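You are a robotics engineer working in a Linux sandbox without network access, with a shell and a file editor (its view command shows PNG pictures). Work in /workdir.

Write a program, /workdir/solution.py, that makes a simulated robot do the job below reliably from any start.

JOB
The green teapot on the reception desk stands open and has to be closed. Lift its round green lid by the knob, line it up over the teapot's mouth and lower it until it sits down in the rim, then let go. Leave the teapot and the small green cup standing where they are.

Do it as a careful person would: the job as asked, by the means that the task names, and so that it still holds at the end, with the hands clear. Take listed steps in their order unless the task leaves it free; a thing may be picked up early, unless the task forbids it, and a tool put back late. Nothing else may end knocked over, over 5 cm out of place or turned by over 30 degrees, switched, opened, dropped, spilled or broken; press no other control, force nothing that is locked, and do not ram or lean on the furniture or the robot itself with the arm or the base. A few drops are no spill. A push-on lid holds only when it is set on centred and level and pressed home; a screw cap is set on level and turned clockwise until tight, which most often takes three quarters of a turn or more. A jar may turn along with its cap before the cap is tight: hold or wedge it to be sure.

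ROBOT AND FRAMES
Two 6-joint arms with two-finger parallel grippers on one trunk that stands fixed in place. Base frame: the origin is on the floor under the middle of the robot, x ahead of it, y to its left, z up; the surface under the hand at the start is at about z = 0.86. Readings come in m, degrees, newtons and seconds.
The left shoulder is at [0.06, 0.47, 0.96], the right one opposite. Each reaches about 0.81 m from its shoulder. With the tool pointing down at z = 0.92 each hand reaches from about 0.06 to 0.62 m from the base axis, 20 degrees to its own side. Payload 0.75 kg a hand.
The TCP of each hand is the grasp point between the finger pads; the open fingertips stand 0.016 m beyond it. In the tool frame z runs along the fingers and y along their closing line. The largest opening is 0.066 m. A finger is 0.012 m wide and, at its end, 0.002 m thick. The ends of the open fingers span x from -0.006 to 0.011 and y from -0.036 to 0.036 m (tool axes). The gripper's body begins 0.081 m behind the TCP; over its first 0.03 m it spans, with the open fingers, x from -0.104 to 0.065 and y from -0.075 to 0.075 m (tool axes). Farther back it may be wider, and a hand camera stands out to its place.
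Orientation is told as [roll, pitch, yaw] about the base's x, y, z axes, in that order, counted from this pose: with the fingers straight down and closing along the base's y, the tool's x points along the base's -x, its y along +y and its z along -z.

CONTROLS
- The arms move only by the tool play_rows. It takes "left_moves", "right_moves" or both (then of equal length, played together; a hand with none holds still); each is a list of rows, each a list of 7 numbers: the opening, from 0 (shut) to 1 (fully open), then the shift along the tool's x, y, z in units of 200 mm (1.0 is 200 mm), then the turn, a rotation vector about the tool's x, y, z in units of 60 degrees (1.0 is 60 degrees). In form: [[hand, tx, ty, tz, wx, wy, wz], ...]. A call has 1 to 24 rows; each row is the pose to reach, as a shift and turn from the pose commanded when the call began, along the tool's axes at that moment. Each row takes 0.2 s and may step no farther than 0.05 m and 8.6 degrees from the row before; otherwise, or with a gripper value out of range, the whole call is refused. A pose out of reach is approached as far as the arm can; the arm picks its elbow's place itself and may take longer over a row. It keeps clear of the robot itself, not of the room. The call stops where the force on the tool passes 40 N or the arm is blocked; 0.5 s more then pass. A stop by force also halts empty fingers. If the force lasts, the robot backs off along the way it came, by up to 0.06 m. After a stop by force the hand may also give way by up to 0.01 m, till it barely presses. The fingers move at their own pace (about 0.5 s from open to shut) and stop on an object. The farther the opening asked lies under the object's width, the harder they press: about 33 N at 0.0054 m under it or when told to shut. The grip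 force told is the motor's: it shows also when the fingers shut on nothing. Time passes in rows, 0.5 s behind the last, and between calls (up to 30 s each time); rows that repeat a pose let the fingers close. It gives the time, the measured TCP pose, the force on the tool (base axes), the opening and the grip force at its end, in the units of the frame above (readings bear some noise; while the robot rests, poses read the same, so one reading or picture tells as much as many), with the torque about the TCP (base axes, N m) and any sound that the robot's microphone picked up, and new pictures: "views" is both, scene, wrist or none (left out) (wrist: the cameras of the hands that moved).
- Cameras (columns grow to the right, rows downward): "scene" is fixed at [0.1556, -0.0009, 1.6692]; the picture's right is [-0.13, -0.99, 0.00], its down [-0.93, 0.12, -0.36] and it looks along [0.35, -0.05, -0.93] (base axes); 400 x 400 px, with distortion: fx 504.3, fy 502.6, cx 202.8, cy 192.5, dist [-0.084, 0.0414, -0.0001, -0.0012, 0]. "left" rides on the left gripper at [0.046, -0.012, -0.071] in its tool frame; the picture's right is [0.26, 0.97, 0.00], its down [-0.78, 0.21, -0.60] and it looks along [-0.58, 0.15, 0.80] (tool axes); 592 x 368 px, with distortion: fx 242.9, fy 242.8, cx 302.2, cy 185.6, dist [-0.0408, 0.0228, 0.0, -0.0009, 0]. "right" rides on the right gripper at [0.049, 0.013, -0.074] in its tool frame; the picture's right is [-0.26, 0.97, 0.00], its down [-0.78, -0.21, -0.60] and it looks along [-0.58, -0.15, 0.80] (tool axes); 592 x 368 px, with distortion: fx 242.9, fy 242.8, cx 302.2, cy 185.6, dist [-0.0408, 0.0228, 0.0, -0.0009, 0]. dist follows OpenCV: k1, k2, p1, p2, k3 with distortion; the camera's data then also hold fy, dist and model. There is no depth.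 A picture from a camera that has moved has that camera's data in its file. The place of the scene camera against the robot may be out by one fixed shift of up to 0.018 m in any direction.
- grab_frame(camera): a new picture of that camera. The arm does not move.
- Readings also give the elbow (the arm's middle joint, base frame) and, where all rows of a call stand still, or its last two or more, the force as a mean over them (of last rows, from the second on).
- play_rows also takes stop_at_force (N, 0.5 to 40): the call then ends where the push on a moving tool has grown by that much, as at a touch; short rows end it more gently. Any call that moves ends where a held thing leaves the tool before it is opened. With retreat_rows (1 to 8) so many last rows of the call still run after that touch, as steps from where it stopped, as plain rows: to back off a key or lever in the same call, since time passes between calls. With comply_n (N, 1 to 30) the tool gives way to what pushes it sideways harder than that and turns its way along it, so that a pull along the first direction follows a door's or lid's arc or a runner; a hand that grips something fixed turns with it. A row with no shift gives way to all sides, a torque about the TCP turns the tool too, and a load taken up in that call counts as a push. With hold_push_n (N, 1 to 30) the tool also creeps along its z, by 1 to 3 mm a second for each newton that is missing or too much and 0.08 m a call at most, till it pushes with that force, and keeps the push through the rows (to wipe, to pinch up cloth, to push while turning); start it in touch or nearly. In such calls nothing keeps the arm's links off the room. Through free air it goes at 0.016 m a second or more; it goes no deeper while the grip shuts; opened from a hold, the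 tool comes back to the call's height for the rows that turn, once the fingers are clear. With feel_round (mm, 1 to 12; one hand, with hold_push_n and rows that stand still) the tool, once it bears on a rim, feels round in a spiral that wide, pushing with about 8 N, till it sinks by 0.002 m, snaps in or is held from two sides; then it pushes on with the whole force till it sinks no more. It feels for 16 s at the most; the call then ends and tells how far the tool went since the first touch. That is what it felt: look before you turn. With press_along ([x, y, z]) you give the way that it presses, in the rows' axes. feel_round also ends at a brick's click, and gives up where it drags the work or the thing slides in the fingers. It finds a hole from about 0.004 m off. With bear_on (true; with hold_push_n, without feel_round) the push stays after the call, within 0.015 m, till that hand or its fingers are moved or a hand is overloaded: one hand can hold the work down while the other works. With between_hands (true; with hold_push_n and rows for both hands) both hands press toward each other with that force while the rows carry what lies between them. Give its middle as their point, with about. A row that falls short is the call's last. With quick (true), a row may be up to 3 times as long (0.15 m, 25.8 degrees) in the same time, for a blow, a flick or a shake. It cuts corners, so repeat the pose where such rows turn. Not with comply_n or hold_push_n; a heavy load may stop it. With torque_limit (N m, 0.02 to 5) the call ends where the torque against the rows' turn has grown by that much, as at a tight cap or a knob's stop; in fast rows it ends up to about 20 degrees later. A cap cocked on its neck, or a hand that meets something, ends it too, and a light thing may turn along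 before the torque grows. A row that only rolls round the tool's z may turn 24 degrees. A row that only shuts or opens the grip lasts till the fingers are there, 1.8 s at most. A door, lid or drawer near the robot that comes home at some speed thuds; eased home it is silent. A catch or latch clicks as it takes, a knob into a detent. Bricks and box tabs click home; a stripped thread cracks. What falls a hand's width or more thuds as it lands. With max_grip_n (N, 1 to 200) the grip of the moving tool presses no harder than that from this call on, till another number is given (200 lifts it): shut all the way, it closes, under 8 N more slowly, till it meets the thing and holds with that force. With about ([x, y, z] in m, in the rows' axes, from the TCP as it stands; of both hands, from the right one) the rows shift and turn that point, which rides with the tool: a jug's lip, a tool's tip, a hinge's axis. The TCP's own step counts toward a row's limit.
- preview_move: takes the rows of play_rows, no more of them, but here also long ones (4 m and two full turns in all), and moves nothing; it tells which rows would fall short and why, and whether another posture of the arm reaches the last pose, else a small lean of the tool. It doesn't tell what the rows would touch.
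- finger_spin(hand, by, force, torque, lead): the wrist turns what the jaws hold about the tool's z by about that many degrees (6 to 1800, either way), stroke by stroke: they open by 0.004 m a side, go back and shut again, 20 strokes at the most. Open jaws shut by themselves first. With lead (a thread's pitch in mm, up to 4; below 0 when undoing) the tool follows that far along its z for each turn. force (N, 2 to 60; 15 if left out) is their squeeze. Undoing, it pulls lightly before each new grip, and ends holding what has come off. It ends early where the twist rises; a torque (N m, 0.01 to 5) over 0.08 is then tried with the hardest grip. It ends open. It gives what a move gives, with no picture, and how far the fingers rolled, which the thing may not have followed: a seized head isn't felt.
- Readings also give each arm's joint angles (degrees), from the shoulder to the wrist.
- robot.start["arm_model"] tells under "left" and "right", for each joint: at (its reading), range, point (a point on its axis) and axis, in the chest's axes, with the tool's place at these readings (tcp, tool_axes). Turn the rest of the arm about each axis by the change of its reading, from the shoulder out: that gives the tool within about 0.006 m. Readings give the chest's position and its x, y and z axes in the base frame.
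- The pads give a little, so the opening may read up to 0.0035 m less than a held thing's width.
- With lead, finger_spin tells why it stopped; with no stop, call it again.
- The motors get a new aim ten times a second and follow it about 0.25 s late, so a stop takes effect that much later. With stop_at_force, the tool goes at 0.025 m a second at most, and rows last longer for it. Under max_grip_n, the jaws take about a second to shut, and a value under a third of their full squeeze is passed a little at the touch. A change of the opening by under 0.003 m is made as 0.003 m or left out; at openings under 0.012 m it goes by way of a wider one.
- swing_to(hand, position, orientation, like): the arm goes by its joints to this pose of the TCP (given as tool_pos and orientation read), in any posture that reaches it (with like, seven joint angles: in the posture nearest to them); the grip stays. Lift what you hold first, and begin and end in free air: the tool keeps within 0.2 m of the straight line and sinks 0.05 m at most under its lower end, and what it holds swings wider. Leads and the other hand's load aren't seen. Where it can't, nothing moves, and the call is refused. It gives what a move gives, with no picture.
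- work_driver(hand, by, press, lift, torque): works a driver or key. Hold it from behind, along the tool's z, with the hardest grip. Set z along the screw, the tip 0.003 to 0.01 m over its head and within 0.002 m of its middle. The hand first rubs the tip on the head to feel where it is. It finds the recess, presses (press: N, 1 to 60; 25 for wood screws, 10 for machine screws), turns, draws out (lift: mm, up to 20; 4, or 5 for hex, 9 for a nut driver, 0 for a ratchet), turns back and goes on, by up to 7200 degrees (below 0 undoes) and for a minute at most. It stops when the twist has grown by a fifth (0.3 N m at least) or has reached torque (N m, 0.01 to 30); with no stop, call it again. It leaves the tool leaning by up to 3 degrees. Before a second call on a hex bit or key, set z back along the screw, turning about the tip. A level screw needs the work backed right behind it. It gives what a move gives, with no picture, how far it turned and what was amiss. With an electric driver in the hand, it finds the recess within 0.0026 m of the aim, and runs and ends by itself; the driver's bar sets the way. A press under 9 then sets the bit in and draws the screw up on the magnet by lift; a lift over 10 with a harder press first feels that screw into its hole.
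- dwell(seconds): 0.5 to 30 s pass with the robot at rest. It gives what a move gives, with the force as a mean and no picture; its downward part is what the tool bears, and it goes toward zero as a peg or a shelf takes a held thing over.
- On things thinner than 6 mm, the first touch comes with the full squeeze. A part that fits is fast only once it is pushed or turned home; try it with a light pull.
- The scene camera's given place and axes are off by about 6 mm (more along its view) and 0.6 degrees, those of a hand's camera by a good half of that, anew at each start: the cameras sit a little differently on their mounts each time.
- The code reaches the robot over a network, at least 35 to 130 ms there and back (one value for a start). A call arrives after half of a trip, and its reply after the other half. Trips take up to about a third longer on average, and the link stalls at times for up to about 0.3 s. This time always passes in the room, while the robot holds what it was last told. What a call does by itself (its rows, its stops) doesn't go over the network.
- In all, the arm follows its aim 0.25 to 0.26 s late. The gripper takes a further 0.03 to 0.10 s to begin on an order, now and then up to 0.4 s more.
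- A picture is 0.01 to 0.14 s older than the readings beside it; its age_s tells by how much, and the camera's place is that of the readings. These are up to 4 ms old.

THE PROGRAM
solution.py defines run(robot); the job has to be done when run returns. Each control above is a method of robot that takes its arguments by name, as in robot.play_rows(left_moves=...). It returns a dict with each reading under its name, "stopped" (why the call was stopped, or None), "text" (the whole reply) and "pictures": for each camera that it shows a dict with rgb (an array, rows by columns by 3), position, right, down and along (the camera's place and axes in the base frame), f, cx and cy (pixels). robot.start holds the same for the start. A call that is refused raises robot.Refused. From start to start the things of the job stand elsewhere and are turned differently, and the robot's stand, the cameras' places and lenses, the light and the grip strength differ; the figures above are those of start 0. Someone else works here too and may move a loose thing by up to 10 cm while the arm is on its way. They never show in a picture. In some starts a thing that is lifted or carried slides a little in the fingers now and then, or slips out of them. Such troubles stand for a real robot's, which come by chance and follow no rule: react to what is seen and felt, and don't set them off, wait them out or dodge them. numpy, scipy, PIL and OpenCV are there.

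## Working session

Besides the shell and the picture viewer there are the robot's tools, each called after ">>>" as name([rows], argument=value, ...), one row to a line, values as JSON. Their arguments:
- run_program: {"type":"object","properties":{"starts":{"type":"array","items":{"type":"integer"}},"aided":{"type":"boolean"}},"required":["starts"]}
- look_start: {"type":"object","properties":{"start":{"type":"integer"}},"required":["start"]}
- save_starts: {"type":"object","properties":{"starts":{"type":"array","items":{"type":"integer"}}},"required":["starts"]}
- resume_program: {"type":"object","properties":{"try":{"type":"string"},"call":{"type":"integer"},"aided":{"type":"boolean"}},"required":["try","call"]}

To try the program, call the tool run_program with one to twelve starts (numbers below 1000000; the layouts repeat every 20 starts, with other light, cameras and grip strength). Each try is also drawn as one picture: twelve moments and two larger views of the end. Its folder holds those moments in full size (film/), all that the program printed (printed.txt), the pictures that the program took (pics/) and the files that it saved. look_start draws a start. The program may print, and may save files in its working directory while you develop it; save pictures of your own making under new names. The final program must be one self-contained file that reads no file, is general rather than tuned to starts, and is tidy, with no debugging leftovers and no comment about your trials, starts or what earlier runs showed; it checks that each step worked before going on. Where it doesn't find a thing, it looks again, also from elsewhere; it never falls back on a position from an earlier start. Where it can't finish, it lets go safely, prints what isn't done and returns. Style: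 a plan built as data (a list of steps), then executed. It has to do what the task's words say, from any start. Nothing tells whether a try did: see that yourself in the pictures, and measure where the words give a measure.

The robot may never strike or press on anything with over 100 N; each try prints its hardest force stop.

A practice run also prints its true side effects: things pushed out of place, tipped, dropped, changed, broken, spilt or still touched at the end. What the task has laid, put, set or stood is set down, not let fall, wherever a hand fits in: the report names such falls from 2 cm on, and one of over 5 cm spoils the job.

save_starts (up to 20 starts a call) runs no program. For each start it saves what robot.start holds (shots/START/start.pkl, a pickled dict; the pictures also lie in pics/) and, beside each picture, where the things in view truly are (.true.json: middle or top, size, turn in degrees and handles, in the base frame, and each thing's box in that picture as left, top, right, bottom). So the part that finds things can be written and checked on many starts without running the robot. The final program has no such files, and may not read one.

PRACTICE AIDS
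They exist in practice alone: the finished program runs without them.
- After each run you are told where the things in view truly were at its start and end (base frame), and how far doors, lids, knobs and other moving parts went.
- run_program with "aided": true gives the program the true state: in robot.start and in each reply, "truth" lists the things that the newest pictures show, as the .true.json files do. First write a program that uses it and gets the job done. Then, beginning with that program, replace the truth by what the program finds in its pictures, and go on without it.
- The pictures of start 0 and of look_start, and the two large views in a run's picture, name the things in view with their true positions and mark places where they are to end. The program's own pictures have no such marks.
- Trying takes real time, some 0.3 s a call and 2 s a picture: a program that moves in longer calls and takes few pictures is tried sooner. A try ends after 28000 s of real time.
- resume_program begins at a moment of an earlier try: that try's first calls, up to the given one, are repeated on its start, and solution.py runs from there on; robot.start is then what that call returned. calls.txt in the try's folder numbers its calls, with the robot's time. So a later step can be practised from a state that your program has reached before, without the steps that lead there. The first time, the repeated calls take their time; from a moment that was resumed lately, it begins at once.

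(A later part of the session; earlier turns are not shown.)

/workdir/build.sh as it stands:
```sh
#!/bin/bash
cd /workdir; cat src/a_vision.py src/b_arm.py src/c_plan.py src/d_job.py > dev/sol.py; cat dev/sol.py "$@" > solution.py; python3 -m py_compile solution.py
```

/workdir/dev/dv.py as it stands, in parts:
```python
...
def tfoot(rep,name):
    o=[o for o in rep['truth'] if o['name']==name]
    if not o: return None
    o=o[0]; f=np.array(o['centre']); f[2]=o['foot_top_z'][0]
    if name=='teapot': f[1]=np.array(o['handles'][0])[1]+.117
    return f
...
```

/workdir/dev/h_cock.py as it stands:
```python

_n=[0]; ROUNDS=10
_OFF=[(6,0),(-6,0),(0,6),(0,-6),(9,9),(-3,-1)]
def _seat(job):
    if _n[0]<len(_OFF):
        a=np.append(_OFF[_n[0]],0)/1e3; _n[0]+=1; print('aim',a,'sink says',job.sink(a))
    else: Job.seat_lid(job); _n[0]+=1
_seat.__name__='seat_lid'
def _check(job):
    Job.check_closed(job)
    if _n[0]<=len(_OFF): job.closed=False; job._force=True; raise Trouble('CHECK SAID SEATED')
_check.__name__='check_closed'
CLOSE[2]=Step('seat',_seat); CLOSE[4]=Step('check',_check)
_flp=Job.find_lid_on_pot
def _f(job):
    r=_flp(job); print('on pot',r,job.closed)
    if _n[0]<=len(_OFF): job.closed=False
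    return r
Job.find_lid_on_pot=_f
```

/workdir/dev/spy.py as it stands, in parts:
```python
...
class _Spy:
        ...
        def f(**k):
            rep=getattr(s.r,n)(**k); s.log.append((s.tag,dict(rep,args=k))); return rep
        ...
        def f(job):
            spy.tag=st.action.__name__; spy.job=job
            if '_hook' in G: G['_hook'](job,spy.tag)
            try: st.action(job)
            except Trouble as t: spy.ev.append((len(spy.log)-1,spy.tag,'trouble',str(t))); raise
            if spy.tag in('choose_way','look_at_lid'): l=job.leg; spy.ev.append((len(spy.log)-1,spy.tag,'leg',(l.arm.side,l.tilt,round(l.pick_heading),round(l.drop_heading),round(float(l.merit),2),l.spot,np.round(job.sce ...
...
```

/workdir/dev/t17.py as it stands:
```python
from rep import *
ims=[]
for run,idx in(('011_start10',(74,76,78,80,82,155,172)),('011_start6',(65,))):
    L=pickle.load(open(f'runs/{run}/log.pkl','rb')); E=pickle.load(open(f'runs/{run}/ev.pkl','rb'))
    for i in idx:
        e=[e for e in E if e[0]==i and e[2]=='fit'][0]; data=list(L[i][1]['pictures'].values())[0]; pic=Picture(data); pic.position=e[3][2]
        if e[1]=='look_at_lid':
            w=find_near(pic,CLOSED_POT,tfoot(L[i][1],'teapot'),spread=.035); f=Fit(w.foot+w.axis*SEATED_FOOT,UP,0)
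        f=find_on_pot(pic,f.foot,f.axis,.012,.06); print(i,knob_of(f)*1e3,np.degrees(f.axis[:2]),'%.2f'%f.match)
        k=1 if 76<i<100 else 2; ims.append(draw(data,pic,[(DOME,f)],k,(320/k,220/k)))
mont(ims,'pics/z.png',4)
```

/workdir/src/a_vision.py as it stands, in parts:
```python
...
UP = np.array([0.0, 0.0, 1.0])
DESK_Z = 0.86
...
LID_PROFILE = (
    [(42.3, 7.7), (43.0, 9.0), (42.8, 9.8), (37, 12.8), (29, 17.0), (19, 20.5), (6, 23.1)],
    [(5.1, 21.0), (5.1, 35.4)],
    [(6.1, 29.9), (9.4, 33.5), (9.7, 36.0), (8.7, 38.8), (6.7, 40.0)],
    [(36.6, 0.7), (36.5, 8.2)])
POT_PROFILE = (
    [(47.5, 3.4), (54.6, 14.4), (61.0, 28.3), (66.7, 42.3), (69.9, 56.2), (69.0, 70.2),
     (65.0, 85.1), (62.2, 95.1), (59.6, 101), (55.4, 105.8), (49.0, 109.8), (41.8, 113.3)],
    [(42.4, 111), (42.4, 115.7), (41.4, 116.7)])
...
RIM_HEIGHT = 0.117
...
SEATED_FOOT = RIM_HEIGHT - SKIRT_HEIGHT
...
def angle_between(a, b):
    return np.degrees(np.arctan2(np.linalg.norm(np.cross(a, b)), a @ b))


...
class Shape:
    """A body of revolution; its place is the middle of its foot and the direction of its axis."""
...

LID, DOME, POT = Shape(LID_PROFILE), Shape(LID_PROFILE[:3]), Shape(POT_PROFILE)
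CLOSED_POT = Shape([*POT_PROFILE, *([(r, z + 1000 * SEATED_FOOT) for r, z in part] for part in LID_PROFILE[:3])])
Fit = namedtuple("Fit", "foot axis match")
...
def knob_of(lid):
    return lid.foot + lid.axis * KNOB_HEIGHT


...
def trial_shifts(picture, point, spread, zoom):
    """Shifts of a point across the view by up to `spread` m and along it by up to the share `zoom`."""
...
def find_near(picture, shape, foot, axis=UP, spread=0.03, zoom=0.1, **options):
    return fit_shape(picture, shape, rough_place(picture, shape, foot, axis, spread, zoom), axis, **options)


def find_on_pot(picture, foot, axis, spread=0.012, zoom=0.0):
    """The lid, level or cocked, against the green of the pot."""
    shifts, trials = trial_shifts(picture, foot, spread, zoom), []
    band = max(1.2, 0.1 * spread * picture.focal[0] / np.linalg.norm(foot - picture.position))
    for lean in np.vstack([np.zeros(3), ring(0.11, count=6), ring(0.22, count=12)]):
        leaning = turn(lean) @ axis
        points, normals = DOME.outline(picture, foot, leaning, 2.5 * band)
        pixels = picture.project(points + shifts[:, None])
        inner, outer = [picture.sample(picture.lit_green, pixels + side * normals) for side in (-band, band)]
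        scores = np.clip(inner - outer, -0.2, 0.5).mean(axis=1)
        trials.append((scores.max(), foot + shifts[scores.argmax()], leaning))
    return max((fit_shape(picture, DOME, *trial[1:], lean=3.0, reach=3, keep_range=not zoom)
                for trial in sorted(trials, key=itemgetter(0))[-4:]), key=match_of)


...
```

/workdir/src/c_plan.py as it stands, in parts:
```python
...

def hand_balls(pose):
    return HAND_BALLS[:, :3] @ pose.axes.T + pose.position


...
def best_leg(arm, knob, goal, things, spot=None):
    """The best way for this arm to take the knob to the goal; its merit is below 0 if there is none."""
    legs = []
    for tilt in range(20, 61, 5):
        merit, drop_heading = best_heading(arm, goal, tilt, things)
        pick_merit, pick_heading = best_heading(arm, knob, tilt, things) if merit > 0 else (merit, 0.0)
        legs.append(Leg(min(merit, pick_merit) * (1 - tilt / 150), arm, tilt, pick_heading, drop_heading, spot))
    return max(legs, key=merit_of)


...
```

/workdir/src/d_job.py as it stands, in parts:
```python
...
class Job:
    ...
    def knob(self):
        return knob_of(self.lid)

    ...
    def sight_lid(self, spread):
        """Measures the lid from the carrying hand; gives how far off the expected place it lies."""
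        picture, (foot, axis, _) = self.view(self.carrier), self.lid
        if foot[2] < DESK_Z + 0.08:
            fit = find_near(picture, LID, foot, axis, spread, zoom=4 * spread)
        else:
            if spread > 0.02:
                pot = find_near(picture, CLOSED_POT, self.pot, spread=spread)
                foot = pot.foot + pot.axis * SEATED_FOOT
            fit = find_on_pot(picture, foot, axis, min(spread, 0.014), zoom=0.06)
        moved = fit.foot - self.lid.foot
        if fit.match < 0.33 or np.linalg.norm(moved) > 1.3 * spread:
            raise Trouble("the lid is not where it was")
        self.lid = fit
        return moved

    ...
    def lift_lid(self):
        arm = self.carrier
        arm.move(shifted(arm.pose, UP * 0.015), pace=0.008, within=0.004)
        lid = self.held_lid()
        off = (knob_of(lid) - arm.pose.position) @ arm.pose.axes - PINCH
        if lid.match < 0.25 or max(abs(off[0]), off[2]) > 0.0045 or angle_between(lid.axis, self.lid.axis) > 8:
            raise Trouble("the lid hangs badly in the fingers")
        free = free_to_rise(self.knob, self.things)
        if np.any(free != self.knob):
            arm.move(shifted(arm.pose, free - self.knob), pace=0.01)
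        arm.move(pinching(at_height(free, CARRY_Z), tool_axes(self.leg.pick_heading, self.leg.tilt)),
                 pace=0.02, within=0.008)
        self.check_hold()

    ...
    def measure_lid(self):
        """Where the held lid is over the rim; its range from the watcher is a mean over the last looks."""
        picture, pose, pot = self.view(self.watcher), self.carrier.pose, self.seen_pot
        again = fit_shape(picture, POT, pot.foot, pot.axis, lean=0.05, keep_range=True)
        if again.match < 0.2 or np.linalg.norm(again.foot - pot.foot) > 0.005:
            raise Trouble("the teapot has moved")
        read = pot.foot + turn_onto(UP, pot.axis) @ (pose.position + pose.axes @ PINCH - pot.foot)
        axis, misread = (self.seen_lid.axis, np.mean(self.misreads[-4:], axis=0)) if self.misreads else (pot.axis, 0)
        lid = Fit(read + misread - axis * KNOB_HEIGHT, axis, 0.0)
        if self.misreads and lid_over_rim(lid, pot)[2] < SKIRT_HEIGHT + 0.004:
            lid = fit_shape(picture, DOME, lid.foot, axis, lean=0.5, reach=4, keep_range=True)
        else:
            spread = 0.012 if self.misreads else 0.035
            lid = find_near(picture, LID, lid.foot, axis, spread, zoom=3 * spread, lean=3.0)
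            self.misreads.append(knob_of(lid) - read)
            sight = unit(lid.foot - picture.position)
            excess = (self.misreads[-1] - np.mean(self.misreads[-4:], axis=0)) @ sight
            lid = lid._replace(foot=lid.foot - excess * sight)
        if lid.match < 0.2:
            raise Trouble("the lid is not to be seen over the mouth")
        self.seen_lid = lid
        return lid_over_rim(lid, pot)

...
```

View /workdir/pics/z.png

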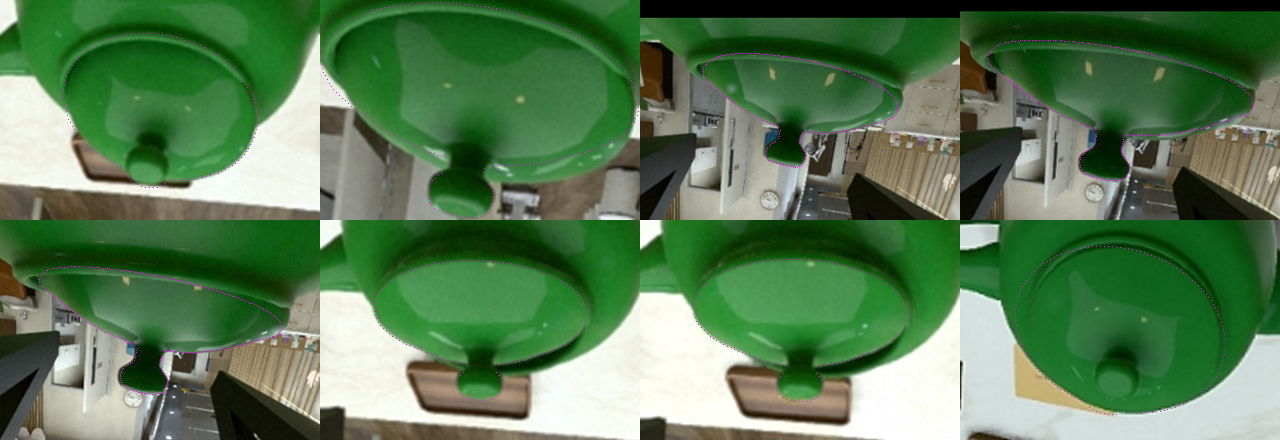

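```bash
cd /workdir && python3 - <<'E'
def sub(s,a,b):
    assert a in s,a
    return s.replace(a,b)
p='src/a_vision.py'; s=open(p).read()
s=sub(s,"def find_on_pot(picture, foot, axis, spread=0.012, zoom=0.0):","def find_on_pot(picture, foot, axis, spread=0.012):")
s=sub(s,"trial_shifts(picture, foot, spread, zoom), []","trial_shifts(picture, foot, spread, 0.0), []")
s=sub(s,"keep_range=not zoom","keep_range=True")
s=sub(s,"LID, DOME, POT = Shape(LID_PROFILE), Shape(LID_PROFILE[:3]), Shape(POT_PROFILE)","LID, POT = Shape(LID_PROFILE), Shape(POT_PROFILE)\nDOME, KNOB = Shape(LID_PROFILE[:3]), Shape(LID_PROFILE[2:0:-1])")
open(p,'w').write(s)
p='src/d_job.py'; s=open(p).read()
s=sub(s,'''        else:
            if spread > 0.02:
                pot = find_near(picture, CLOSED_POT, self.pot, spread=spread)
                foot = pot.foot + pot.axis * SEATED_FOOT
            fit = find_on_pot(picture, foot, axis, min(spread, 0.014), zoom=0.06)
''','''        elif np.linalg.norm(self.knob - picture.position) > 0.125:
            pot = find_near(picture, CLOSED_POT, foot - UP * SEATED_FOOT, spread=spread, zoom=3 * spread)
            fit = find_on_pot(picture, pot.foot + pot.axis * SEATED_FOOT, pot.axis)
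        else:
            fit = find_near(picture, KNOB, foot, axis, spread, lean=0.3)
''')
s=sub(s,"angle_between(lid.axis, self.lid.axis) > 8","angle_between(lid.axis, self.lid.axis) > 15")
open(p,'w').write(s)
p='src/c_plan.py'; s=open(p).read()
s=sub(s,"    for tilt in range(20, 61, 5):","    for tilt in range(45 if is_on_pot(knob) else 20, 61, 5):  # on the pot, the knob shows only from the side")
s=sub(s,"def hand_balls(","def is_on_pot(knob):\n    return knob[2] > DESK_Z + RIM_HEIGHT\n\n\ndef hand_balls(")
open(p,'w').write(s)
p='src/d_job.py'; s=open(p).read()
s=sub(s,"if foot[2] < DESK_Z + 0.08:","if not is_on_pot(self.knob):")
open(p,'w').write(s)
s=open('dev/t17.py').read()
a=s.index("        if e[1]=='look_at_lid'"); b=s.index("print(i,")
s=s[:a]+'''        if e[1]=='look_at_lid': f=Fit(tfoot(L[i][1],'teapot')+UP*SEATED_FOOT,UP,0); sp=.035
        else: sp=.02
        if np.linalg.norm(knob_of(f)-pic.position)>.125:
            w=find_near(pic,CLOSED_POT,f.foot-UP*SEATED_FOOT,spread=sp,zoom=3*sp); f=find_on_pot(pic,w.foot+w.axis*SEATED_FOOT,w.axis)
        else: f=find_near(pic,KNOB,f.foot,f.axis,.012,lean=.3)
        '''+s[b:]
s=s.replace("82,155","82,101,103,105,107,155")
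open('dev/t17.py','w').write(s)
E
bash build.sh dev/spy.py dev/h_cock.py; python3 dev/t17.py;  python3 dev/rep.py f runs/011_start10 | grep -E "^10[89] "; python3 dev/t10.py 011 | grep start
```

```text
74 [571.8  13.5 982.1] [-15.4   2.1] 0.43
76 [572.7  14.8 993.5] [-8.7 -1.7] 0.46
78 [567.4  17.7 997.6] [-8.7 -1.7] 0.64
80 [568.   16.8 998.4] [-8.7 -1.7] 0.67
82 [569.4  16.8 998.5] [-8.7 -1.7] 0.63
101 [556.2   7.4 997.6] [-7.4 -1.8] 0.59
103 [577.9  15.9 989.7] [-11.2   1.6] 0.41
105 [568.8  15.8 998. ] [-11.2   1.6] 0.61
107 [568.   15.3 999.4] [-11.2   1.4] 0.58
155 [560.8   8.  992.6] [15.6  6.9] 0.83
172 [560.6   8.  992.3] [15.6  7. ] 0.81
65 [ 516.3  201.4 1005.2] [ 1.3 -2.2] 0.37
108 139 grip_knob mv l n3 [ 565.8   15.8 1005.1] w18.5 F[-13.  16.  -0.] 
109 140 lift_lid mv l n4 [ 565.9   16.7 1016.5] w18.5 F[-2.  3. -9.] 
011_start10 r[ 3.3 -1.   5.9] l[4.  0.3 5.4] r[3.4 0.1 5.2] l[ 3.8 -0.5  4.6]
011_start6 r[2.1 0.  5.8] l[ 1.2 -0.1  6.2]
```

>>> run_program(starts=[13,14], aided=true)

```text
start 13: the program ran to its end; ended at 494 s after 381 calls; force stops 0; side effects: none; picture: runs/012_start13/film.png
truly, at the start (base frame, m): teapot lid middle [0.39, -0.05, 0.88], turned -90.0 degrees; teapot middle [0.46, 0.154, 0.919], turned -90.0 degrees; tea cup middle [0.31, 0.09, 0.888], turned -90.0 degrees; card terminal enter button middle [0.525, -0.126, 0.898], slid to -0.0 (shut 0.0, open 0.003); card terminal cancel button middle [0.525, -0.074, 0.898], slid to -0.0 (shut 0.0, open 0.003); card terminal nails key middle [0.56, -0.126, 0.898], slid to -0.0 (shut 0.0, open 0.003); card terminal lash key middle [0.56, -0.1, 0.898], slid to -0.0 (shut 0.0, open 0.003); card terminal facial key middle [0.56, -0.074, 0.898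], slid to -0.0 (shut 0.0, open 0.003); visit card middle [0.3, 0.36, 0.86], turned -87.0 degrees; card terminal middle [0.6, -0.1, 0.878], turned -90.0 degrees; loyalty stamp middle [0.44, 0.42, 0.899], turned -90.0 degrees; gift card middle [0.6, 0.12, 0.86], turned -85.0 degrees; treatment timer start button middle [0.643, 0.302, 0.887], slid to -0.0 (shut 0.0, open 0.003); visit card middle [0.3, 0.52, 0.86], turned -90.0 degrees; till cash drawer middle [0.515, -0.47, 0.896], slid to 0.0 (shut 0.0, open 0.3); treatment timer middle [0.66, 0.33, 0.872], turned -90.0 degrees
truly, at the end (base frame, m): teapot lid middle [0.466, 0.152, 0.991], turned -72.0 degrees; teapot middle [0.46, 0.153, 0.919], turned -90.0 degrees; visit card middle [0.3, 0.36, 0.86], turned -87.0 degrees; coin middle [0.446, -0.345, 0.884], turned -90.0 degrees; loyalty stamp middle [0.44, 0.42, 0.899], turned -90.0 degrees; coin middle [0.446, -0.408, 0.884], turned -90.0 degrees; tea cup middle [0.31, 0.09, 0.888], turned -90.0 degrees; coin middle [0.446, -0.47, 0.884], turned -90.0 degrees; till cash key middle [0.467, -0.589, 1.014], slid to -0.0 (shut 0.0, open 0.002); till cash drawer middle [0.515, -0.47, 0.896], slid to 0.0 (shut 0.0, open 0.3); card terminal enter button middle [0.525, -0.126, 0.898], slid to -0.0 (shut 0.0, open 0.003); till void key middle [0.536, -0.589, 1.036], slid to -0.0 (shut 0.0, open 0.002); card terminal nails key middle [0.56, -0.126, 0.898], slid to -0.0 (shut 0.0, open 0.003); card terminal cancel button middle [0.525, -0.074, 0.898], slid to -0.0 (shut 0.0, open 0.003); card terminal lash key middle [0.56, -0.1, 0.898], slid to -0.0 (shut 0.0, open 0.003)
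truly, parts that move: card terminal enter button slides from 0 (shut) to 3 (open) mm: -0 at the start, -0 to -0 on the way, -0 at the end; card terminal cancel button slides from 0 (shut) to 3 (open) mm: -0 at the start, -0 to -0 on the way, -0 at the end; card terminal nails key slides from 0 (shut) to 3 (open) mm: -0 at the start, -0 to -0 on the way, -0 at the end; card terminal lash key slides from 0 (shut) to 3 (open) mm: -0 at the start, -0 to -0 on the way, -0 at the end; card terminal facial key slides from 0 (shut) to 3 (open) mm: -0 at the start, -0 to -0 on the way, -0 at the end; treatment timer start button slides from 0 (shut) to 3 (open) mm: -0 at the start, -0 to -0 on the way, -0 at the end; till cash drawer slides from 0 (shut) to 300 (open) mm: 0 at the start, 0 to 0 on the way, 0 at the end; timer minutes dial turns from 0 (shut) to 180 (open) degrees: 0 at the start, 0 to 0 on the way, 0 at the end
aim [0.006 0.    0.   ] sink says True
Could not check: CHECK SAID SEATED.
on pot True True
aim [-0.006  0.     0.   ] sink says False
Could not check: the lid does not sit level in the rim.
on pot True False
aim [0.    0.006 0.   ] sink says True
Could not check: CHECK SAID SEATED.
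on pot True True
aim [ 0.    -0.006  0.   ] sink says False
Could not check: the lid does not sit level in the rim.
on pot True False
Could not bring the fingers round the knob: the lid is not where it was.
on pot True False
aim [0.009 0.009 0.   ] sink says False
Could not check: the lid does not sit level in the rim.
on pot True False
Could not bring the fingers round the knob: the lid is not where it was.
on pot True False
Could not bring the fingers round the knob: the lid is not where it was.
on pot True False
Could not bring the fingers round the knob: the lid is not where it was.
on pot True False
Could not bring the fingers round the knob: the lid is not where it was.
Not done: the lid is not seen to sit in the teapot's rim.

start 14: the program ran to its end; ended at 491 s after 352 calls; force stops 0; side effects: none; picture: runs/012_start14/film.png
truly, at the start (base frame, m): teapot lid middle [0.49, -0.2, 0.88], turned -90.0 degrees; teapot middle [0.56, 0.003, 0.919], turned -90.0 degrees; tea cup middle [0.41, -0.06, 0.888], turned -90.0 degrees; visit card middle [0.4, 0.21, 0.86], turned -87.0 degrees; loyalty stamp middle [0.54, 0.27, 0.899], turned -90.0 degrees; visit card middle [0.4, 0.37, 0.86], turned -90.0 degrees; card terminal cancel button middle [0.625, -0.224, 0.898], slid to -0.0 (shut 0.0, open 0.003); card terminal enter button middle [0.625, -0.276, 0.898], slid to -0.0 (shut 0.0, open 0.003); card terminal facial key middle [0.66, -0.224, 0.898], slid to -0.0 (shut 0.0, open 0.003); card terminal lash key middle [0.66, -0.25, 0.898], slid to -0.0 (shut 0.0, open 0.003); card terminal nails key middle [0.66, -0.276, 0.898], slid to -0.0 (shut 0.0, open 0.003); sample drawer middle [0.526, -0.15, 0.719], slid to 0.0 (shut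 0.0, open 0.39)
truly, at the end (base frame, m): teapot lid middle [0.56, -0.004, 0.989], turned -52.0 degrees; teapot middle [0.56, 0.002, 0.919], turned -91.0 degrees; visit card middle [0.4, 0.37, 0.86], turned -90.0 degrees; visit card middle [0.4, 0.21, 0.86], turned -87.0 degrees; loyalty stamp middle [0.54, 0.27, 0.899], turned -90.0 degrees; tea cup middle [0.41, -0.06, 0.888], turned -90.0 degrees; ink pad middle [0.56, 0.41, 0.868], turned -90.0 degrees; card terminal enter button middle [0.625, -0.276, 0.898], slid to -0.0 (shut 0.0, open 0.003); card terminal cancel button middle [0.625, -0.224, 0.898], slid to -0.0 (shut 0.0, open 0.003)
truly, parts that move: card terminal cancel button slides from 0 (shut) to 3 (open) mm: -0 at the start, -0 to -0 on the way, -0 at the end; card terminal enter button slides from 0 (shut) to 3 (open) mm: -0 at the start, -0 to -0 on the way, -0 at the end; card terminal facial key slides from 0 (shut) to 3 (open) mm: -0 at the start, -0 to -0 on the way, -0 at the end; card terminal lash key slides from 0 (shut) to 3 (open) mm: -0 at the start, -0 to -0 on the way, -0 at the end; card terminal nails key slides from 0 (shut) to 3 (open) mm: -0 at the start, -0 to -0 on the way, -0 at the end; sample drawer slides from 0 (shut) to 390 (open) mm: 0 at the start, 0 to 0 on the way, 0 at the end; treatment timer start button slides from 0 (shut) to 3 (open) mm: -0 at the start, -0 to -0 on the way, -0 at the end; timer minutes dial turns from 0 (shut) to 180 (open) degrees: 0 at the start, 0 to 0 on the way, 0 at the end
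aim [0.006 0.    0.   ] sink says False
Could not check: the lid does not sit level in the rim.
on pot True False
Could not seat: the lid is not to be seen over the mouth.
on pot True False
aim [0.    0.006 0.   ] sink says False
Could not check: the lid does not sit level in the rim.
on pot True False
Could not bring the fingers round the knob: the lid is not where it was.
on pot True False
Could not bring the fingers round the knob: the lid is not where it was.
on pot True False
Could not bring the fingers round the knob: the lid is not where it was.
on pot True False
Could not bring the fingers round the knob: the lid is not where it was.
on pot True False
Could not bring the fingers round the knob: the lid is not where it was.
on pot True False
Could not bring the fingers round the knob: the lid is not where it was.
on pot True False
aim [ 0.    -0.006  0.   ] sink says True
Could not check: CHECK SAID SEATED.
Not done: the lid is not seen to sit in the teapot's rim.
```

```bash
cd /workdir && ls && ls runs && cat build.sh && wc -l src/*.py && cat src/a_vision.py
```

```text
__pycache__
build.sh
dev
pics
runs
shots
solution.py
src
start0
002_start0
003_start8
005_start3
005_start8
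006_start8
007_start28
008_start0
008_start1
008_start4
009_start11
009_start12
009_start17
009_start19
009_start2
009_start7
010_start11
010_start17
010_start5
010_start7
010_start8
011_start10
011_start6
012_start13
012_start14
#!/bin/bash
cd /workdir; cat src/a_vision.py src/b_arm.py src/c_plan.py src/d_job.py > dev/sol.py; cat dev/sol.py "$@" > solution.py; python3 -m py_compile solution.py
  364 src/a_vision.py
  163 src/b_arm.py
   88 src/c_plan.py
  432 src/d_job.py
 1047 total
"""Closes the green teapot: one hand carries the lid by its knob, the other hand's camera watches."""
from collections import namedtuple
from contextlib import suppress
from itertools import product
from operator import itemgetter

import cv2
import numpy as np
from scipy import ndimage
from scipy.spatial.distance import cdist
from scipy.spatial.transform import Rotation

UP = np.array([0.0, 0.0, 1.0])
DESK_Z = 0.86
GAMMA = 2.2

# Lid and pot are bodies of revolution: convex parts, each a list of (radius, height) in mm.
LID_PROFILE = (
    [(42.3, 7.7), (43.0, 9.0), (42.8, 9.8), (37, 12.8), (29, 17.0), (19, 20.5), (6, 23.1)],
    [(5.1, 21.0), (5.1, 35.4)],
    [(6.1, 29.9), (9.4, 33.5), (9.7, 36.0), (8.7, 38.8), (6.7, 40.0)],
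    [(36.6, 0.7), (36.5, 8.2)])
POT_PROFILE = (
    [(47.5, 3.4), (54.6, 14.4), (61.0, 28.3), (66.7, 42.3), (69.9, 56.2), (69.0, 70.2),
     (65.0, 85.1), (62.2, 95.1), (59.6, 101), (55.4, 105.8), (49.0, 109.8), (41.8, 113.3)],
    [(42.4, 111), (42.4, 115.7), (41.4, 116.7)])
KNOB_HEIGHT = 0.0354
KNOB_WIDTH = 0.019
SKIRT_HEIGHT = 0.008
POT_SPAN = 0.125  # spout and handle stand out this far from the pot's axis
CLUTTER_HEIGHT = 0.055  # taken for the cup and the other small things on the desk
RIM_HEIGHT = 0.117
MOUTH_RADIUS = 0.0393
SEATED_FOOT = RIM_HEIGHT - SKIRT_HEIGHT

# The outline of an open finger's end as its hand's camera sees it (tool axes, mm).
FINGER_END = np.array([(11.9, 44.9, -4.0), (8.8, 33.1, 16.0), (-1.4, 33.0, 16.0), (-8.5, 34.9, -4.0)])


# ---------------------------------------------------------------- geometry

def unit(v):
    return v / (np.linalg.norm(v, axis=-1, keepdims=True) + 1e-12)


def turn(rotvec):
    return Rotation.from_rotvec(rotvec).as_matrix()


def rotvec_of(matrix):
    return Rotation.from_matrix(matrix).as_rotvec()


def angle_between(a, b):
    return np.degrees(np.arctan2(np.linalg.norm(np.cross(a, b)), a @ b))


def turn_onto(a, b):
    """The shortest rotation that takes direction a to direction b."""
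    return turn(unit(np.cross(a, b)) * np.radians(angle_between(a, b)))


def ring(radius, height=0.0, count=72):
    a = np.linspace(0, 2 * np.pi, count, endpoint=False)
    return np.column_stack([radius * np.cos(a), radius * np.sin(a), np.full(count, height)])


# ---------------------------------------------------------------- seeing

class Picture:
    """A picture with its camera, and maps of what is green and what is dark in it."""

    def __init__(self, data, shift=0.0):
        self.position = np.asarray(data["position"], float) + shift
        self.axes = turn(rotvec_of(np.column_stack([data["right"], data["down"], data["along"]])))
        self.focal = np.array([data["f"], data.get("fy", data["f"])])
        self.centre = np.array([data["cx"], data["cy"]])
        self.dist = np.asarray(data.get("dist", np.zeros(5)), float)
        self.rgb = cv2.GaussianBlur(np.asarray(data["rgb"], np.float32), (0, 0), 0.7)
        self.light = cv2.GaussianBlur((np.asarray(data["rgb"], np.float32) / 255) ** GAMMA, (0, 0), 0.7)
        red, green, blue = self.rgb.transpose(2, 0, 1)
        self.purity = (green - np.maximum(red, blue)) / (green + 12)
        self.green = np.clip((self.purity - 0.08) / 0.2, 0, 1)
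        self.lit_green = self.green * np.maximum(np.log(green + 10) - 3, 0)
        self.dark = np.clip((75 - self.rgb.max(axis=2)) / 30, 0, 1) * (1 - self.green)

    def project(self, points):
        local = (points - self.position) @ self.axes
        x, y = np.moveaxis(local[..., :2] / np.maximum(local[..., 2:], 0.005), -1, 0)
        k1, k2, p1, p2, k3 = self.dist
        rr = np.minimum(x * x + y * y, 4.0)
        radial = 1 + rr * (k1 + rr * (k2 + rr * k3))
        bent = np.stack([x * radial + 2 * p1 * x * y + p2 * (rr + 2 * x * x),
                         y * radial + 2 * p2 * x * y + p1 * (rr + 2 * y * y)], axis=-1)
        return bent * self.focal + self.centre

    def on_level(self, pixel, z):
        """Where the ray of a pixel meets the height z, or None."""
        plain = ((np.asarray(pixel, float) - self.centre) / self.focal).reshape(1, 1, 2)
        ray = self.axes @ np.append(cv2.undistortPoints(plain, np.eye(3), self.dist), 1.0)
        length = (z - self.position[2]) / ray[2]
        return self.position + length * ray if 0 < length < 2 else None

    def shows(self, pixels, margin=0):
        size = np.array(self.green.shape[::-1])
        return np.all((pixels >= margin) & (pixels <= size - 1 - margin), axis=-1)

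    @staticmethod
    def sample(image, pixels):
        at = np.clip(pixels, -1000, 3000).astype(np.float32)
        return cv2.remap(image, at, None, cv2.INTER_LINEAR, borderMode=cv2.BORDER_REPLICATE)

    def edges(self, inside, pixels, normals, reach):
        """Along each normal, the offset and strength of the edge where the map `inside` ends."""
        offsets = np.arange(-reach - 4, reach + 4.1, 0.5)
        lines = pixels[:, None] + normals[:, None] * offsets[:, None]
        colour, light, member = [self.sample(image, lines) for image in (self.rgb, self.light, inside)]
        beyond = np.minimum(member[:, 10:-6], member[:, 12:-4]) + np.minimum(member[:, 11:-5], member[:, 14:-2])
        slope, true_slope = [np.linalg.norm(c[:, 10:-6] - c[:, 6:-10], axis=2) for c in (colour, light)]
        drop = (member[:, 1:-15] + member[:, 5:-11] - beyond) / 2
        score = np.sqrt(slope) * np.clip(drop, 0, 0.6)
        best = score.argmax(axis=1)
        rows, offsets = np.arange(len(best)), offsets[8:-8]
        near = true_slope * (np.abs(offsets - offsets[best, None]) <= 1.5)
        peak = np.clip(near - 0.7 * near.max(axis=1, keepdims=True), 0, None) + 1e-9
        strength = np.clip(drop[rows, best] * 4 - 0.8, 0, 1) * np.clip(slope[rows, best] / 30, 0, 1)
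        return peak @ offsets / peak.sum(axis=1), strength * self.shows(pixels, 4)


class Shape:
    """A body of revolution; its place is the middle of its foot and the direction of its axis."""

    def __init__(self, profile):
        self.parts = [np.vstack([ring(r, z) for r, z in part]) / 1000 for part in profile]
        self.radius, self.waist = np.array(max(profile[0])) / 1000

    def outline(self, picture, foot, axis, spacing=2.0):
        """Points of the body that lie on its outline in the picture, and the outline's normals."""
        hulls = []
        for part in self.parts:
            points = part @ turn_onto(UP, axis).T + foot
            pixels = picture.project(points)
            corner = cv2.convexHull(pixels.astype(np.float32), returnPoints=False)[:, 0]
            corner = np.append(corner, corner[0])
            sides = np.diff(pixels[corner], axis=0)
            normals = unit(sides[:, ::-1] * [1, -1])
            along = np.append(0, np.cumsum(np.linalg.norm(sides, axis=1) + 1e-9))
            at = np.linspace(0, along[-1], int(np.clip(along[-1] / spacing, 4, 250)), endpoint=False)
            samples = np.column_stack([np.interp(at, along, c) for c in points[corner].T])
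            hulls.append((samples, normals[np.searchsorted(along, at, "right") - 1],
                          normals, np.sum(normals * pixels[corner[:-1]], axis=1)))
        points = np.vstack([hull[0] for hull in hulls])
        pixels = picture.project(points)
        covers = sum((pixels @ normals.T - limits).max(axis=1) < 1.0 for _, _, normals, limits in hulls)
        return points[covers < 2], np.vstack([hull[1] for hull in hulls])[covers < 2]


LID, POT = Shape(LID_PROFILE), Shape(POT_PROFILE)
DOME, KNOB = Shape(LID_PROFILE[:3]), Shape(LID_PROFILE[2:0:-1])
CLOSED_POT = Shape([*POT_PROFILE, *([(r, z + 1000 * SEATED_FOOT) for r, z in part] for part in LID_PROFILE[:3])])
Fit = namedtuple("Fit", "foot axis match")
match_of = itemgetter(2)


def knob_of(lid):
    return lid.foot + lid.axis * KNOB_HEIGHT


def lid_over_rim(lid, pot):
    """From the middle of the rim to that of the lid's brim, in level axes."""
    apart = lid.foot + lid.axis * SKIRT_HEIGHT - pot.foot - pot.axis * RIM_HEIGHT
    return turn_onto(pot.axis, UP) @ apart


def trial_shifts(picture, point, spread, zoom):
    """Shifts of a point across the view by up to `spread` m and along it by up to the share `zoom`."""
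    sight = point - picture.position
    across = unit(np.cross(sight, picture.axes[:, 1]))
    grid = np.linspace(-spread, spread, 21)
    a, b, c = [g.reshape(-1, 1) for g in np.meshgrid(grid, grid, np.unique(np.linspace(-zoom, zoom, 5)))]
    return a * across + b * unit(np.cross(sight, across)) + c * sight


def rough_place(picture, shape, foot, axis, spread, zoom):
    """The place near `foot` where the shape best covers a green patch."""
    middle = foot + axis * shape.waist
    shifts = trial_shifts(picture, middle, spread, zoom)
    points, normals = shape.outline(picture, foot, axis)
    some = slice(None, None, max(1, len(points) // 50))
    pixels = picture.project(points[some] + shifts[:, None])
    band = normals[some] * max(2.0, 0.004 * picture.focal[0] / np.linalg.norm(middle - picture.position))
    core = picture.project((points[some] + middle) / 2 + shifts[:, None])
    vote = 2 * picture.green + 0.8 * picture.dark - 1
    inner, outer, centre = [picture.sample(vote, at) * picture.shows(at)
                            for at in (pixels - band, pixels + band, core)]
    return foot + shifts[(inner - 0.8 * outer + centre).sum(axis=1).argmax()]


def mouth_edges(picture, foot, axis, reach):
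    """The edge between the pot's dark inside and the near side of its rim."""
    points = ring(MOUTH_RADIUS, RIM_HEIGHT - 0.0007, 140) @ turn_onto(UP, axis).T + foot
    pixels, middle = picture.project(points), points.mean(axis=0)
    normals = unit((np.roll(pixels, 1, axis=0) - np.roll(pixels, -1, axis=0))[:, ::-1] * [1, -1])
    offset, strength = picture.edges(-np.log(picture.rgb[..., 1] + 10), pixels, normals, reach)
    to_camera = unit(picture.position - middle)
    seen = (to_camera @ axis > 0.15) & (unit(points - middle) @ to_camera > 0.45 - to_camera @ axis)
    return points[seen], normals[seen], offset[seen], strength[seen]


def fit_shape(picture, shape, foot, axis=UP, lean=1.5, reach=6, open_mouth=False, keep_range=False):
    """Fits the shape's outline to the green edges; `lean` tells how freely the axis may turn."""
    expected, inside = axis, picture.lit_green if shape is DOME else picture.green
    stiffness = np.array([30, 30, 1e5 if keep_range else 60, *[1 / np.radians(lean)] * 2])
    sight = turn_onto(UP, unit(foot + axis * shape.waist - picture.position))
    for span in (reach, reach, reach, 4, 4, 3, 3, 3):
        points, normals = shape.outline(picture, foot, axis)
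        found = (points, normals, *picture.edges(inside, picture.project(points), normals, span))
        if open_mouth:
            found = [np.concatenate(pair) for pair in zip(found, mouth_edges(picture, foot, axis, span))]
        points, normals, offset, strength = found
        pivot, frame = foot + axis * shape.waist, turn_onto(UP, axis)
        motions = [*sight.T, *(np.cross(frame[:, k], points - pivot) for k in (0, 1))]
        slopes = edge_slopes(picture, points, normals, motions)
        prior = np.append(np.zeros(3), (frame.T @ np.cross(axis, expected))[:2])
        step, misfit = robust_step(slopes, offset, strength, stiffness, prior, span / 6)
        axis = turn(frame[:, :2] @ step[3:]) @ axis
        foot = pivot + sight @ step[:3] - axis * shape.waist
    core = picture.project((points + pivot) / 2)[None]
    pure = picture.sample(np.clip(picture.purity / 0.33, 0, 1) + picture.dark, core)
    filled = np.mean((pure > 0.75) | ~picture.shows(core))
    in_view = max(np.mean(picture.shows(picture.project(points), 4)), 0.6)
    return Fit(foot, axis, np.mean((strength > 0.4) & (np.abs(misfit) < 1.0)) * filled / in_view)


def edge_slopes(picture, points, normals, motions):
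    """By how many pixels each point moves along its normal, per unit of each motion."""
    pixels = picture.project(points)
    return np.column_stack([np.sum((picture.project(points + 1e-5 * motion) - pixels) * normals, axis=1)
                            for motion in motions]) / 1e-5


def robust_step(slopes, offset, strength, stiffness, prior, scale):
    """The step that best explains the offsets, heedless of stray edges, and what is left of them."""
    misfit = offset
    for width in scale * np.array([6, 4, 2, 1.5, 1, 1]):
        weighted = slopes.T * (strength / (1 + (misfit / width) ** 2))
        step = np.linalg.solve(weighted @ slopes + np.diag(stiffness ** 2),
                               weighted @ offset + stiffness ** 2 * prior)
        misfit = offset - slopes @ step
    return step, misfit


def find_near(picture, shape, foot, axis=UP, spread=0.03, zoom=0.1, **options):
    return fit_shape(picture, shape, rough_place(picture, shape, foot, axis, spread, zoom), axis, **options)


def find_on_pot(picture, foot, axis, spread=0.012):
    """The lid, level or cocked, against the green of the pot."""
    shifts, trials = trial_shifts(picture, foot, spread, 0.0), []
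    band = max(1.2, 0.1 * spread * picture.focal[0] / np.linalg.norm(foot - picture.position))
    for lean in np.vstack([np.zeros(3), ring(0.11, count=6), ring(0.22, count=12)]):
        leaning = turn(lean) @ axis
        points, normals = DOME.outline(picture, foot, leaning, 2.5 * band)
        pixels = picture.project(points + shifts[:, None])
        inner, outer = [picture.sample(picture.lit_green, pixels + side * normals) for side in (-band, band)]
        scores = np.clip(inner - outer, -0.2, 0.5).mean(axis=1)
        trials.append((scores.max(), foot + shifts[scores.argmax()], leaning))
    return max((fit_shape(picture, DOME, *trial[1:], lean=3.0, reach=3, keep_range=True)
                for trial in sorted(trials, key=itemgetter(0))[-4:]), key=match_of)


def find_on_desk(picture, shape, **options):
    """The best fit of the shape to any green patch on the desk."""
    depth = cv2.distanceTransform(ndimage.binary_fill_holes(picture.purity > 0.3).astype(np.uint8),
                                  cv2.DIST_L2, 5)
    best = Fit(None, UP, 0.0)
    for _ in range(8):
        _, width, _, pixel = cv2.minMaxLoc(depth)
        if width < 4:
            break
        cv2.circle(depth, pixel, int(1.5 * width), 0, -1)
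        middle = picture.on_level(pixel, DESK_Z + shape.waist)
        if middle is None or np.linalg.norm(middle[:2]) > 1.0:
            continue
        size = width * ((middle - picture.position) @ picture.axes[:, 2]) / picture.focal[0]
        if 0.25 < size / shape.radius < 1.4:
            fit = find_near(picture, shape, middle - UP * shape.waist, UP, 0.7 * shape.radius, 0.04,
                            lean=0.5, **options)
            if fit.match > best.match and abs(fit.foot[2] - DESK_Z) < 0.08:
                best = fit
    return best


def camera_mount_error(picture, position, axes):
    """How far a hand's camera sits off its given place (tool axes), told by the open fingers; or None."""
    points, normals = [], []
    for side in (-1, 1):
        corners = FINGER_END * [1, side, 1] / 1000 @ axes.T + position
        pixels = picture.project(corners)
        for k in range(len(corners) - 1):
            points.append(np.linspace(corners[k], corners[k + 1], 16)[2:-2])
            normals.append(np.tile(unit((pixels[k] - pixels[k + 1])[::-1] * [side, -side]), (12, 1)))
    points, normals = np.vstack(points), np.vstack(normals)
    grid = np.linspace(-0.012, 0.012, 21)
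    shifts = np.stack(np.meshgrid(grid, grid, grid), axis=-1).reshape(-1, 3)
    pixels = picture.project(points + shifts[:, None])
    votes = picture.sample(picture.dark, pixels - 2.5 * normals) - picture.sample(picture.dark, pixels + 2.5 * normals)
    shift = shifts[votes.sum(axis=1).argmax()]
    for _ in range(3):
        offset, strength = picture.edges(picture.dark, picture.project(points + shift), normals, 3)
        slopes = edge_slopes(picture, points + shift, normals, np.eye(3))
        step, misfit = robust_step(slopes, offset, strength, np.full(3, 100.0), np.zeros(3), 0.7)
        shift = shift + step
    seen = ((strength > 0.4) & (np.abs(misfit) < 1.2)).reshape(6, -1).mean(axis=1)
    return -shift @ axes if np.sum(seen > 0.5) >= 5 else None


def standing(picture, shape, fit):
    """The foot of a fitted shape, given that it stands on the desk."""
    middle = fit.foot + fit.axis * shape.waist
    return picture.on_level(picture.project(middle), DESK_Z + shape.waist) - UP * shape.waist


def pot_points(picture, pot):
    """Points on the pot's belly, and along the line of its handle and spout."""
    ways, radii = ring(1.0, count=120)[:60], np.linspace(POT.radius, POT_SPAN, 7)
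    radii = np.append(radii, -radii)
    pixels = picture.project(pot + UP * 0.085 + ways[:, None] * radii[:, None])
    votes = picture.sample(np.float32(picture.purity > 0.3), pixels).reshape(60, 2, -1).sum(axis=2).prod(axis=1)
    way = ways[ndimage.gaussian_filter1d(votes, 1.5, mode="wrap").argmax()]
    fins = [radius * way + aside * np.cross(UP, way) + height * UP
            for radius, aside, height in product(radii, (-0.008, 0.008), (0.045, 0.065, 0.085, 0.105))]
    belly = [ring(radius, height, 24) / 1000 for radius, height in POT_PROFILE[0][:-2]]
    return pot + np.vstack([fins, *belly])


def map_desk(picture, pot, lid):
    """Points on whatever stands about the lid, and bare places where the lid could lie."""
    step, middle = 0.01, (pot + lid) / 2
    x, y = np.meshgrid(*[np.arange(-0.35, 0.35, step)] * 2)
    cells = np.stack([x + middle[0], y + middle[1], np.full_like(x, DESK_Z)], axis=-1)
    light = picture.rgb.max(axis=2)
    tint = picture.rgb / np.median(picture.rgb[light >= np.percentile(light, 85)], axis=0)
    pale = (tint.max(axis=2) > 0.58) & (tint[..., 1] < 1.06 * tint[..., 0])
    known = ndimage.binary_dilation(picture.purity > 0.36, iterations=4)

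    def holds(mask, height):
        pixels = picture.project(cells + UP * height)
        return (picture.sample(np.float32(mask), pixels) > 0.5) & picture.shows(pixels)

    def near(points, distance):
        return cdist(cells.reshape(-1, 3)[:, :2], points[:, :2]).min(axis=1).reshape(x.shape) < distance

    on_pot, by_lid = pot_points(picture, pot), near(lid[None], LID.radius + 0.012)
    bare = ndimage.binary_opening(holds(pale, 0.0) | by_lid, iterations=2)
    desk = np.zeros(bare.shape, np.uint8)
    if bare.any():
        cv2.fillConvexPoly(desk, cv2.convexHull(cv2.findNonZero(np.uint8(bare))), 1)
    height = 0.8 * CLUTTER_HEIGHT
    own = by_lid | near(on_pot, 0.015) | (near(on_pot, 0.05) & holds(known, height))
    clutter = ndimage.binary_opening((desk > 0) & holds(~pale, height) & ~own)
    room = ndimage.distance_transform_edt(np.pad(bare & ~clutter & ~near(on_pot, step), 1))[1:-1, 1:-1] * step
    return (np.vstack([on_pot, cells[clutter] + UP * CLUTTER_HEIGHT]),
            cells[::3, ::3][room[::3, ::3] > LID.radius + 0.025])
```

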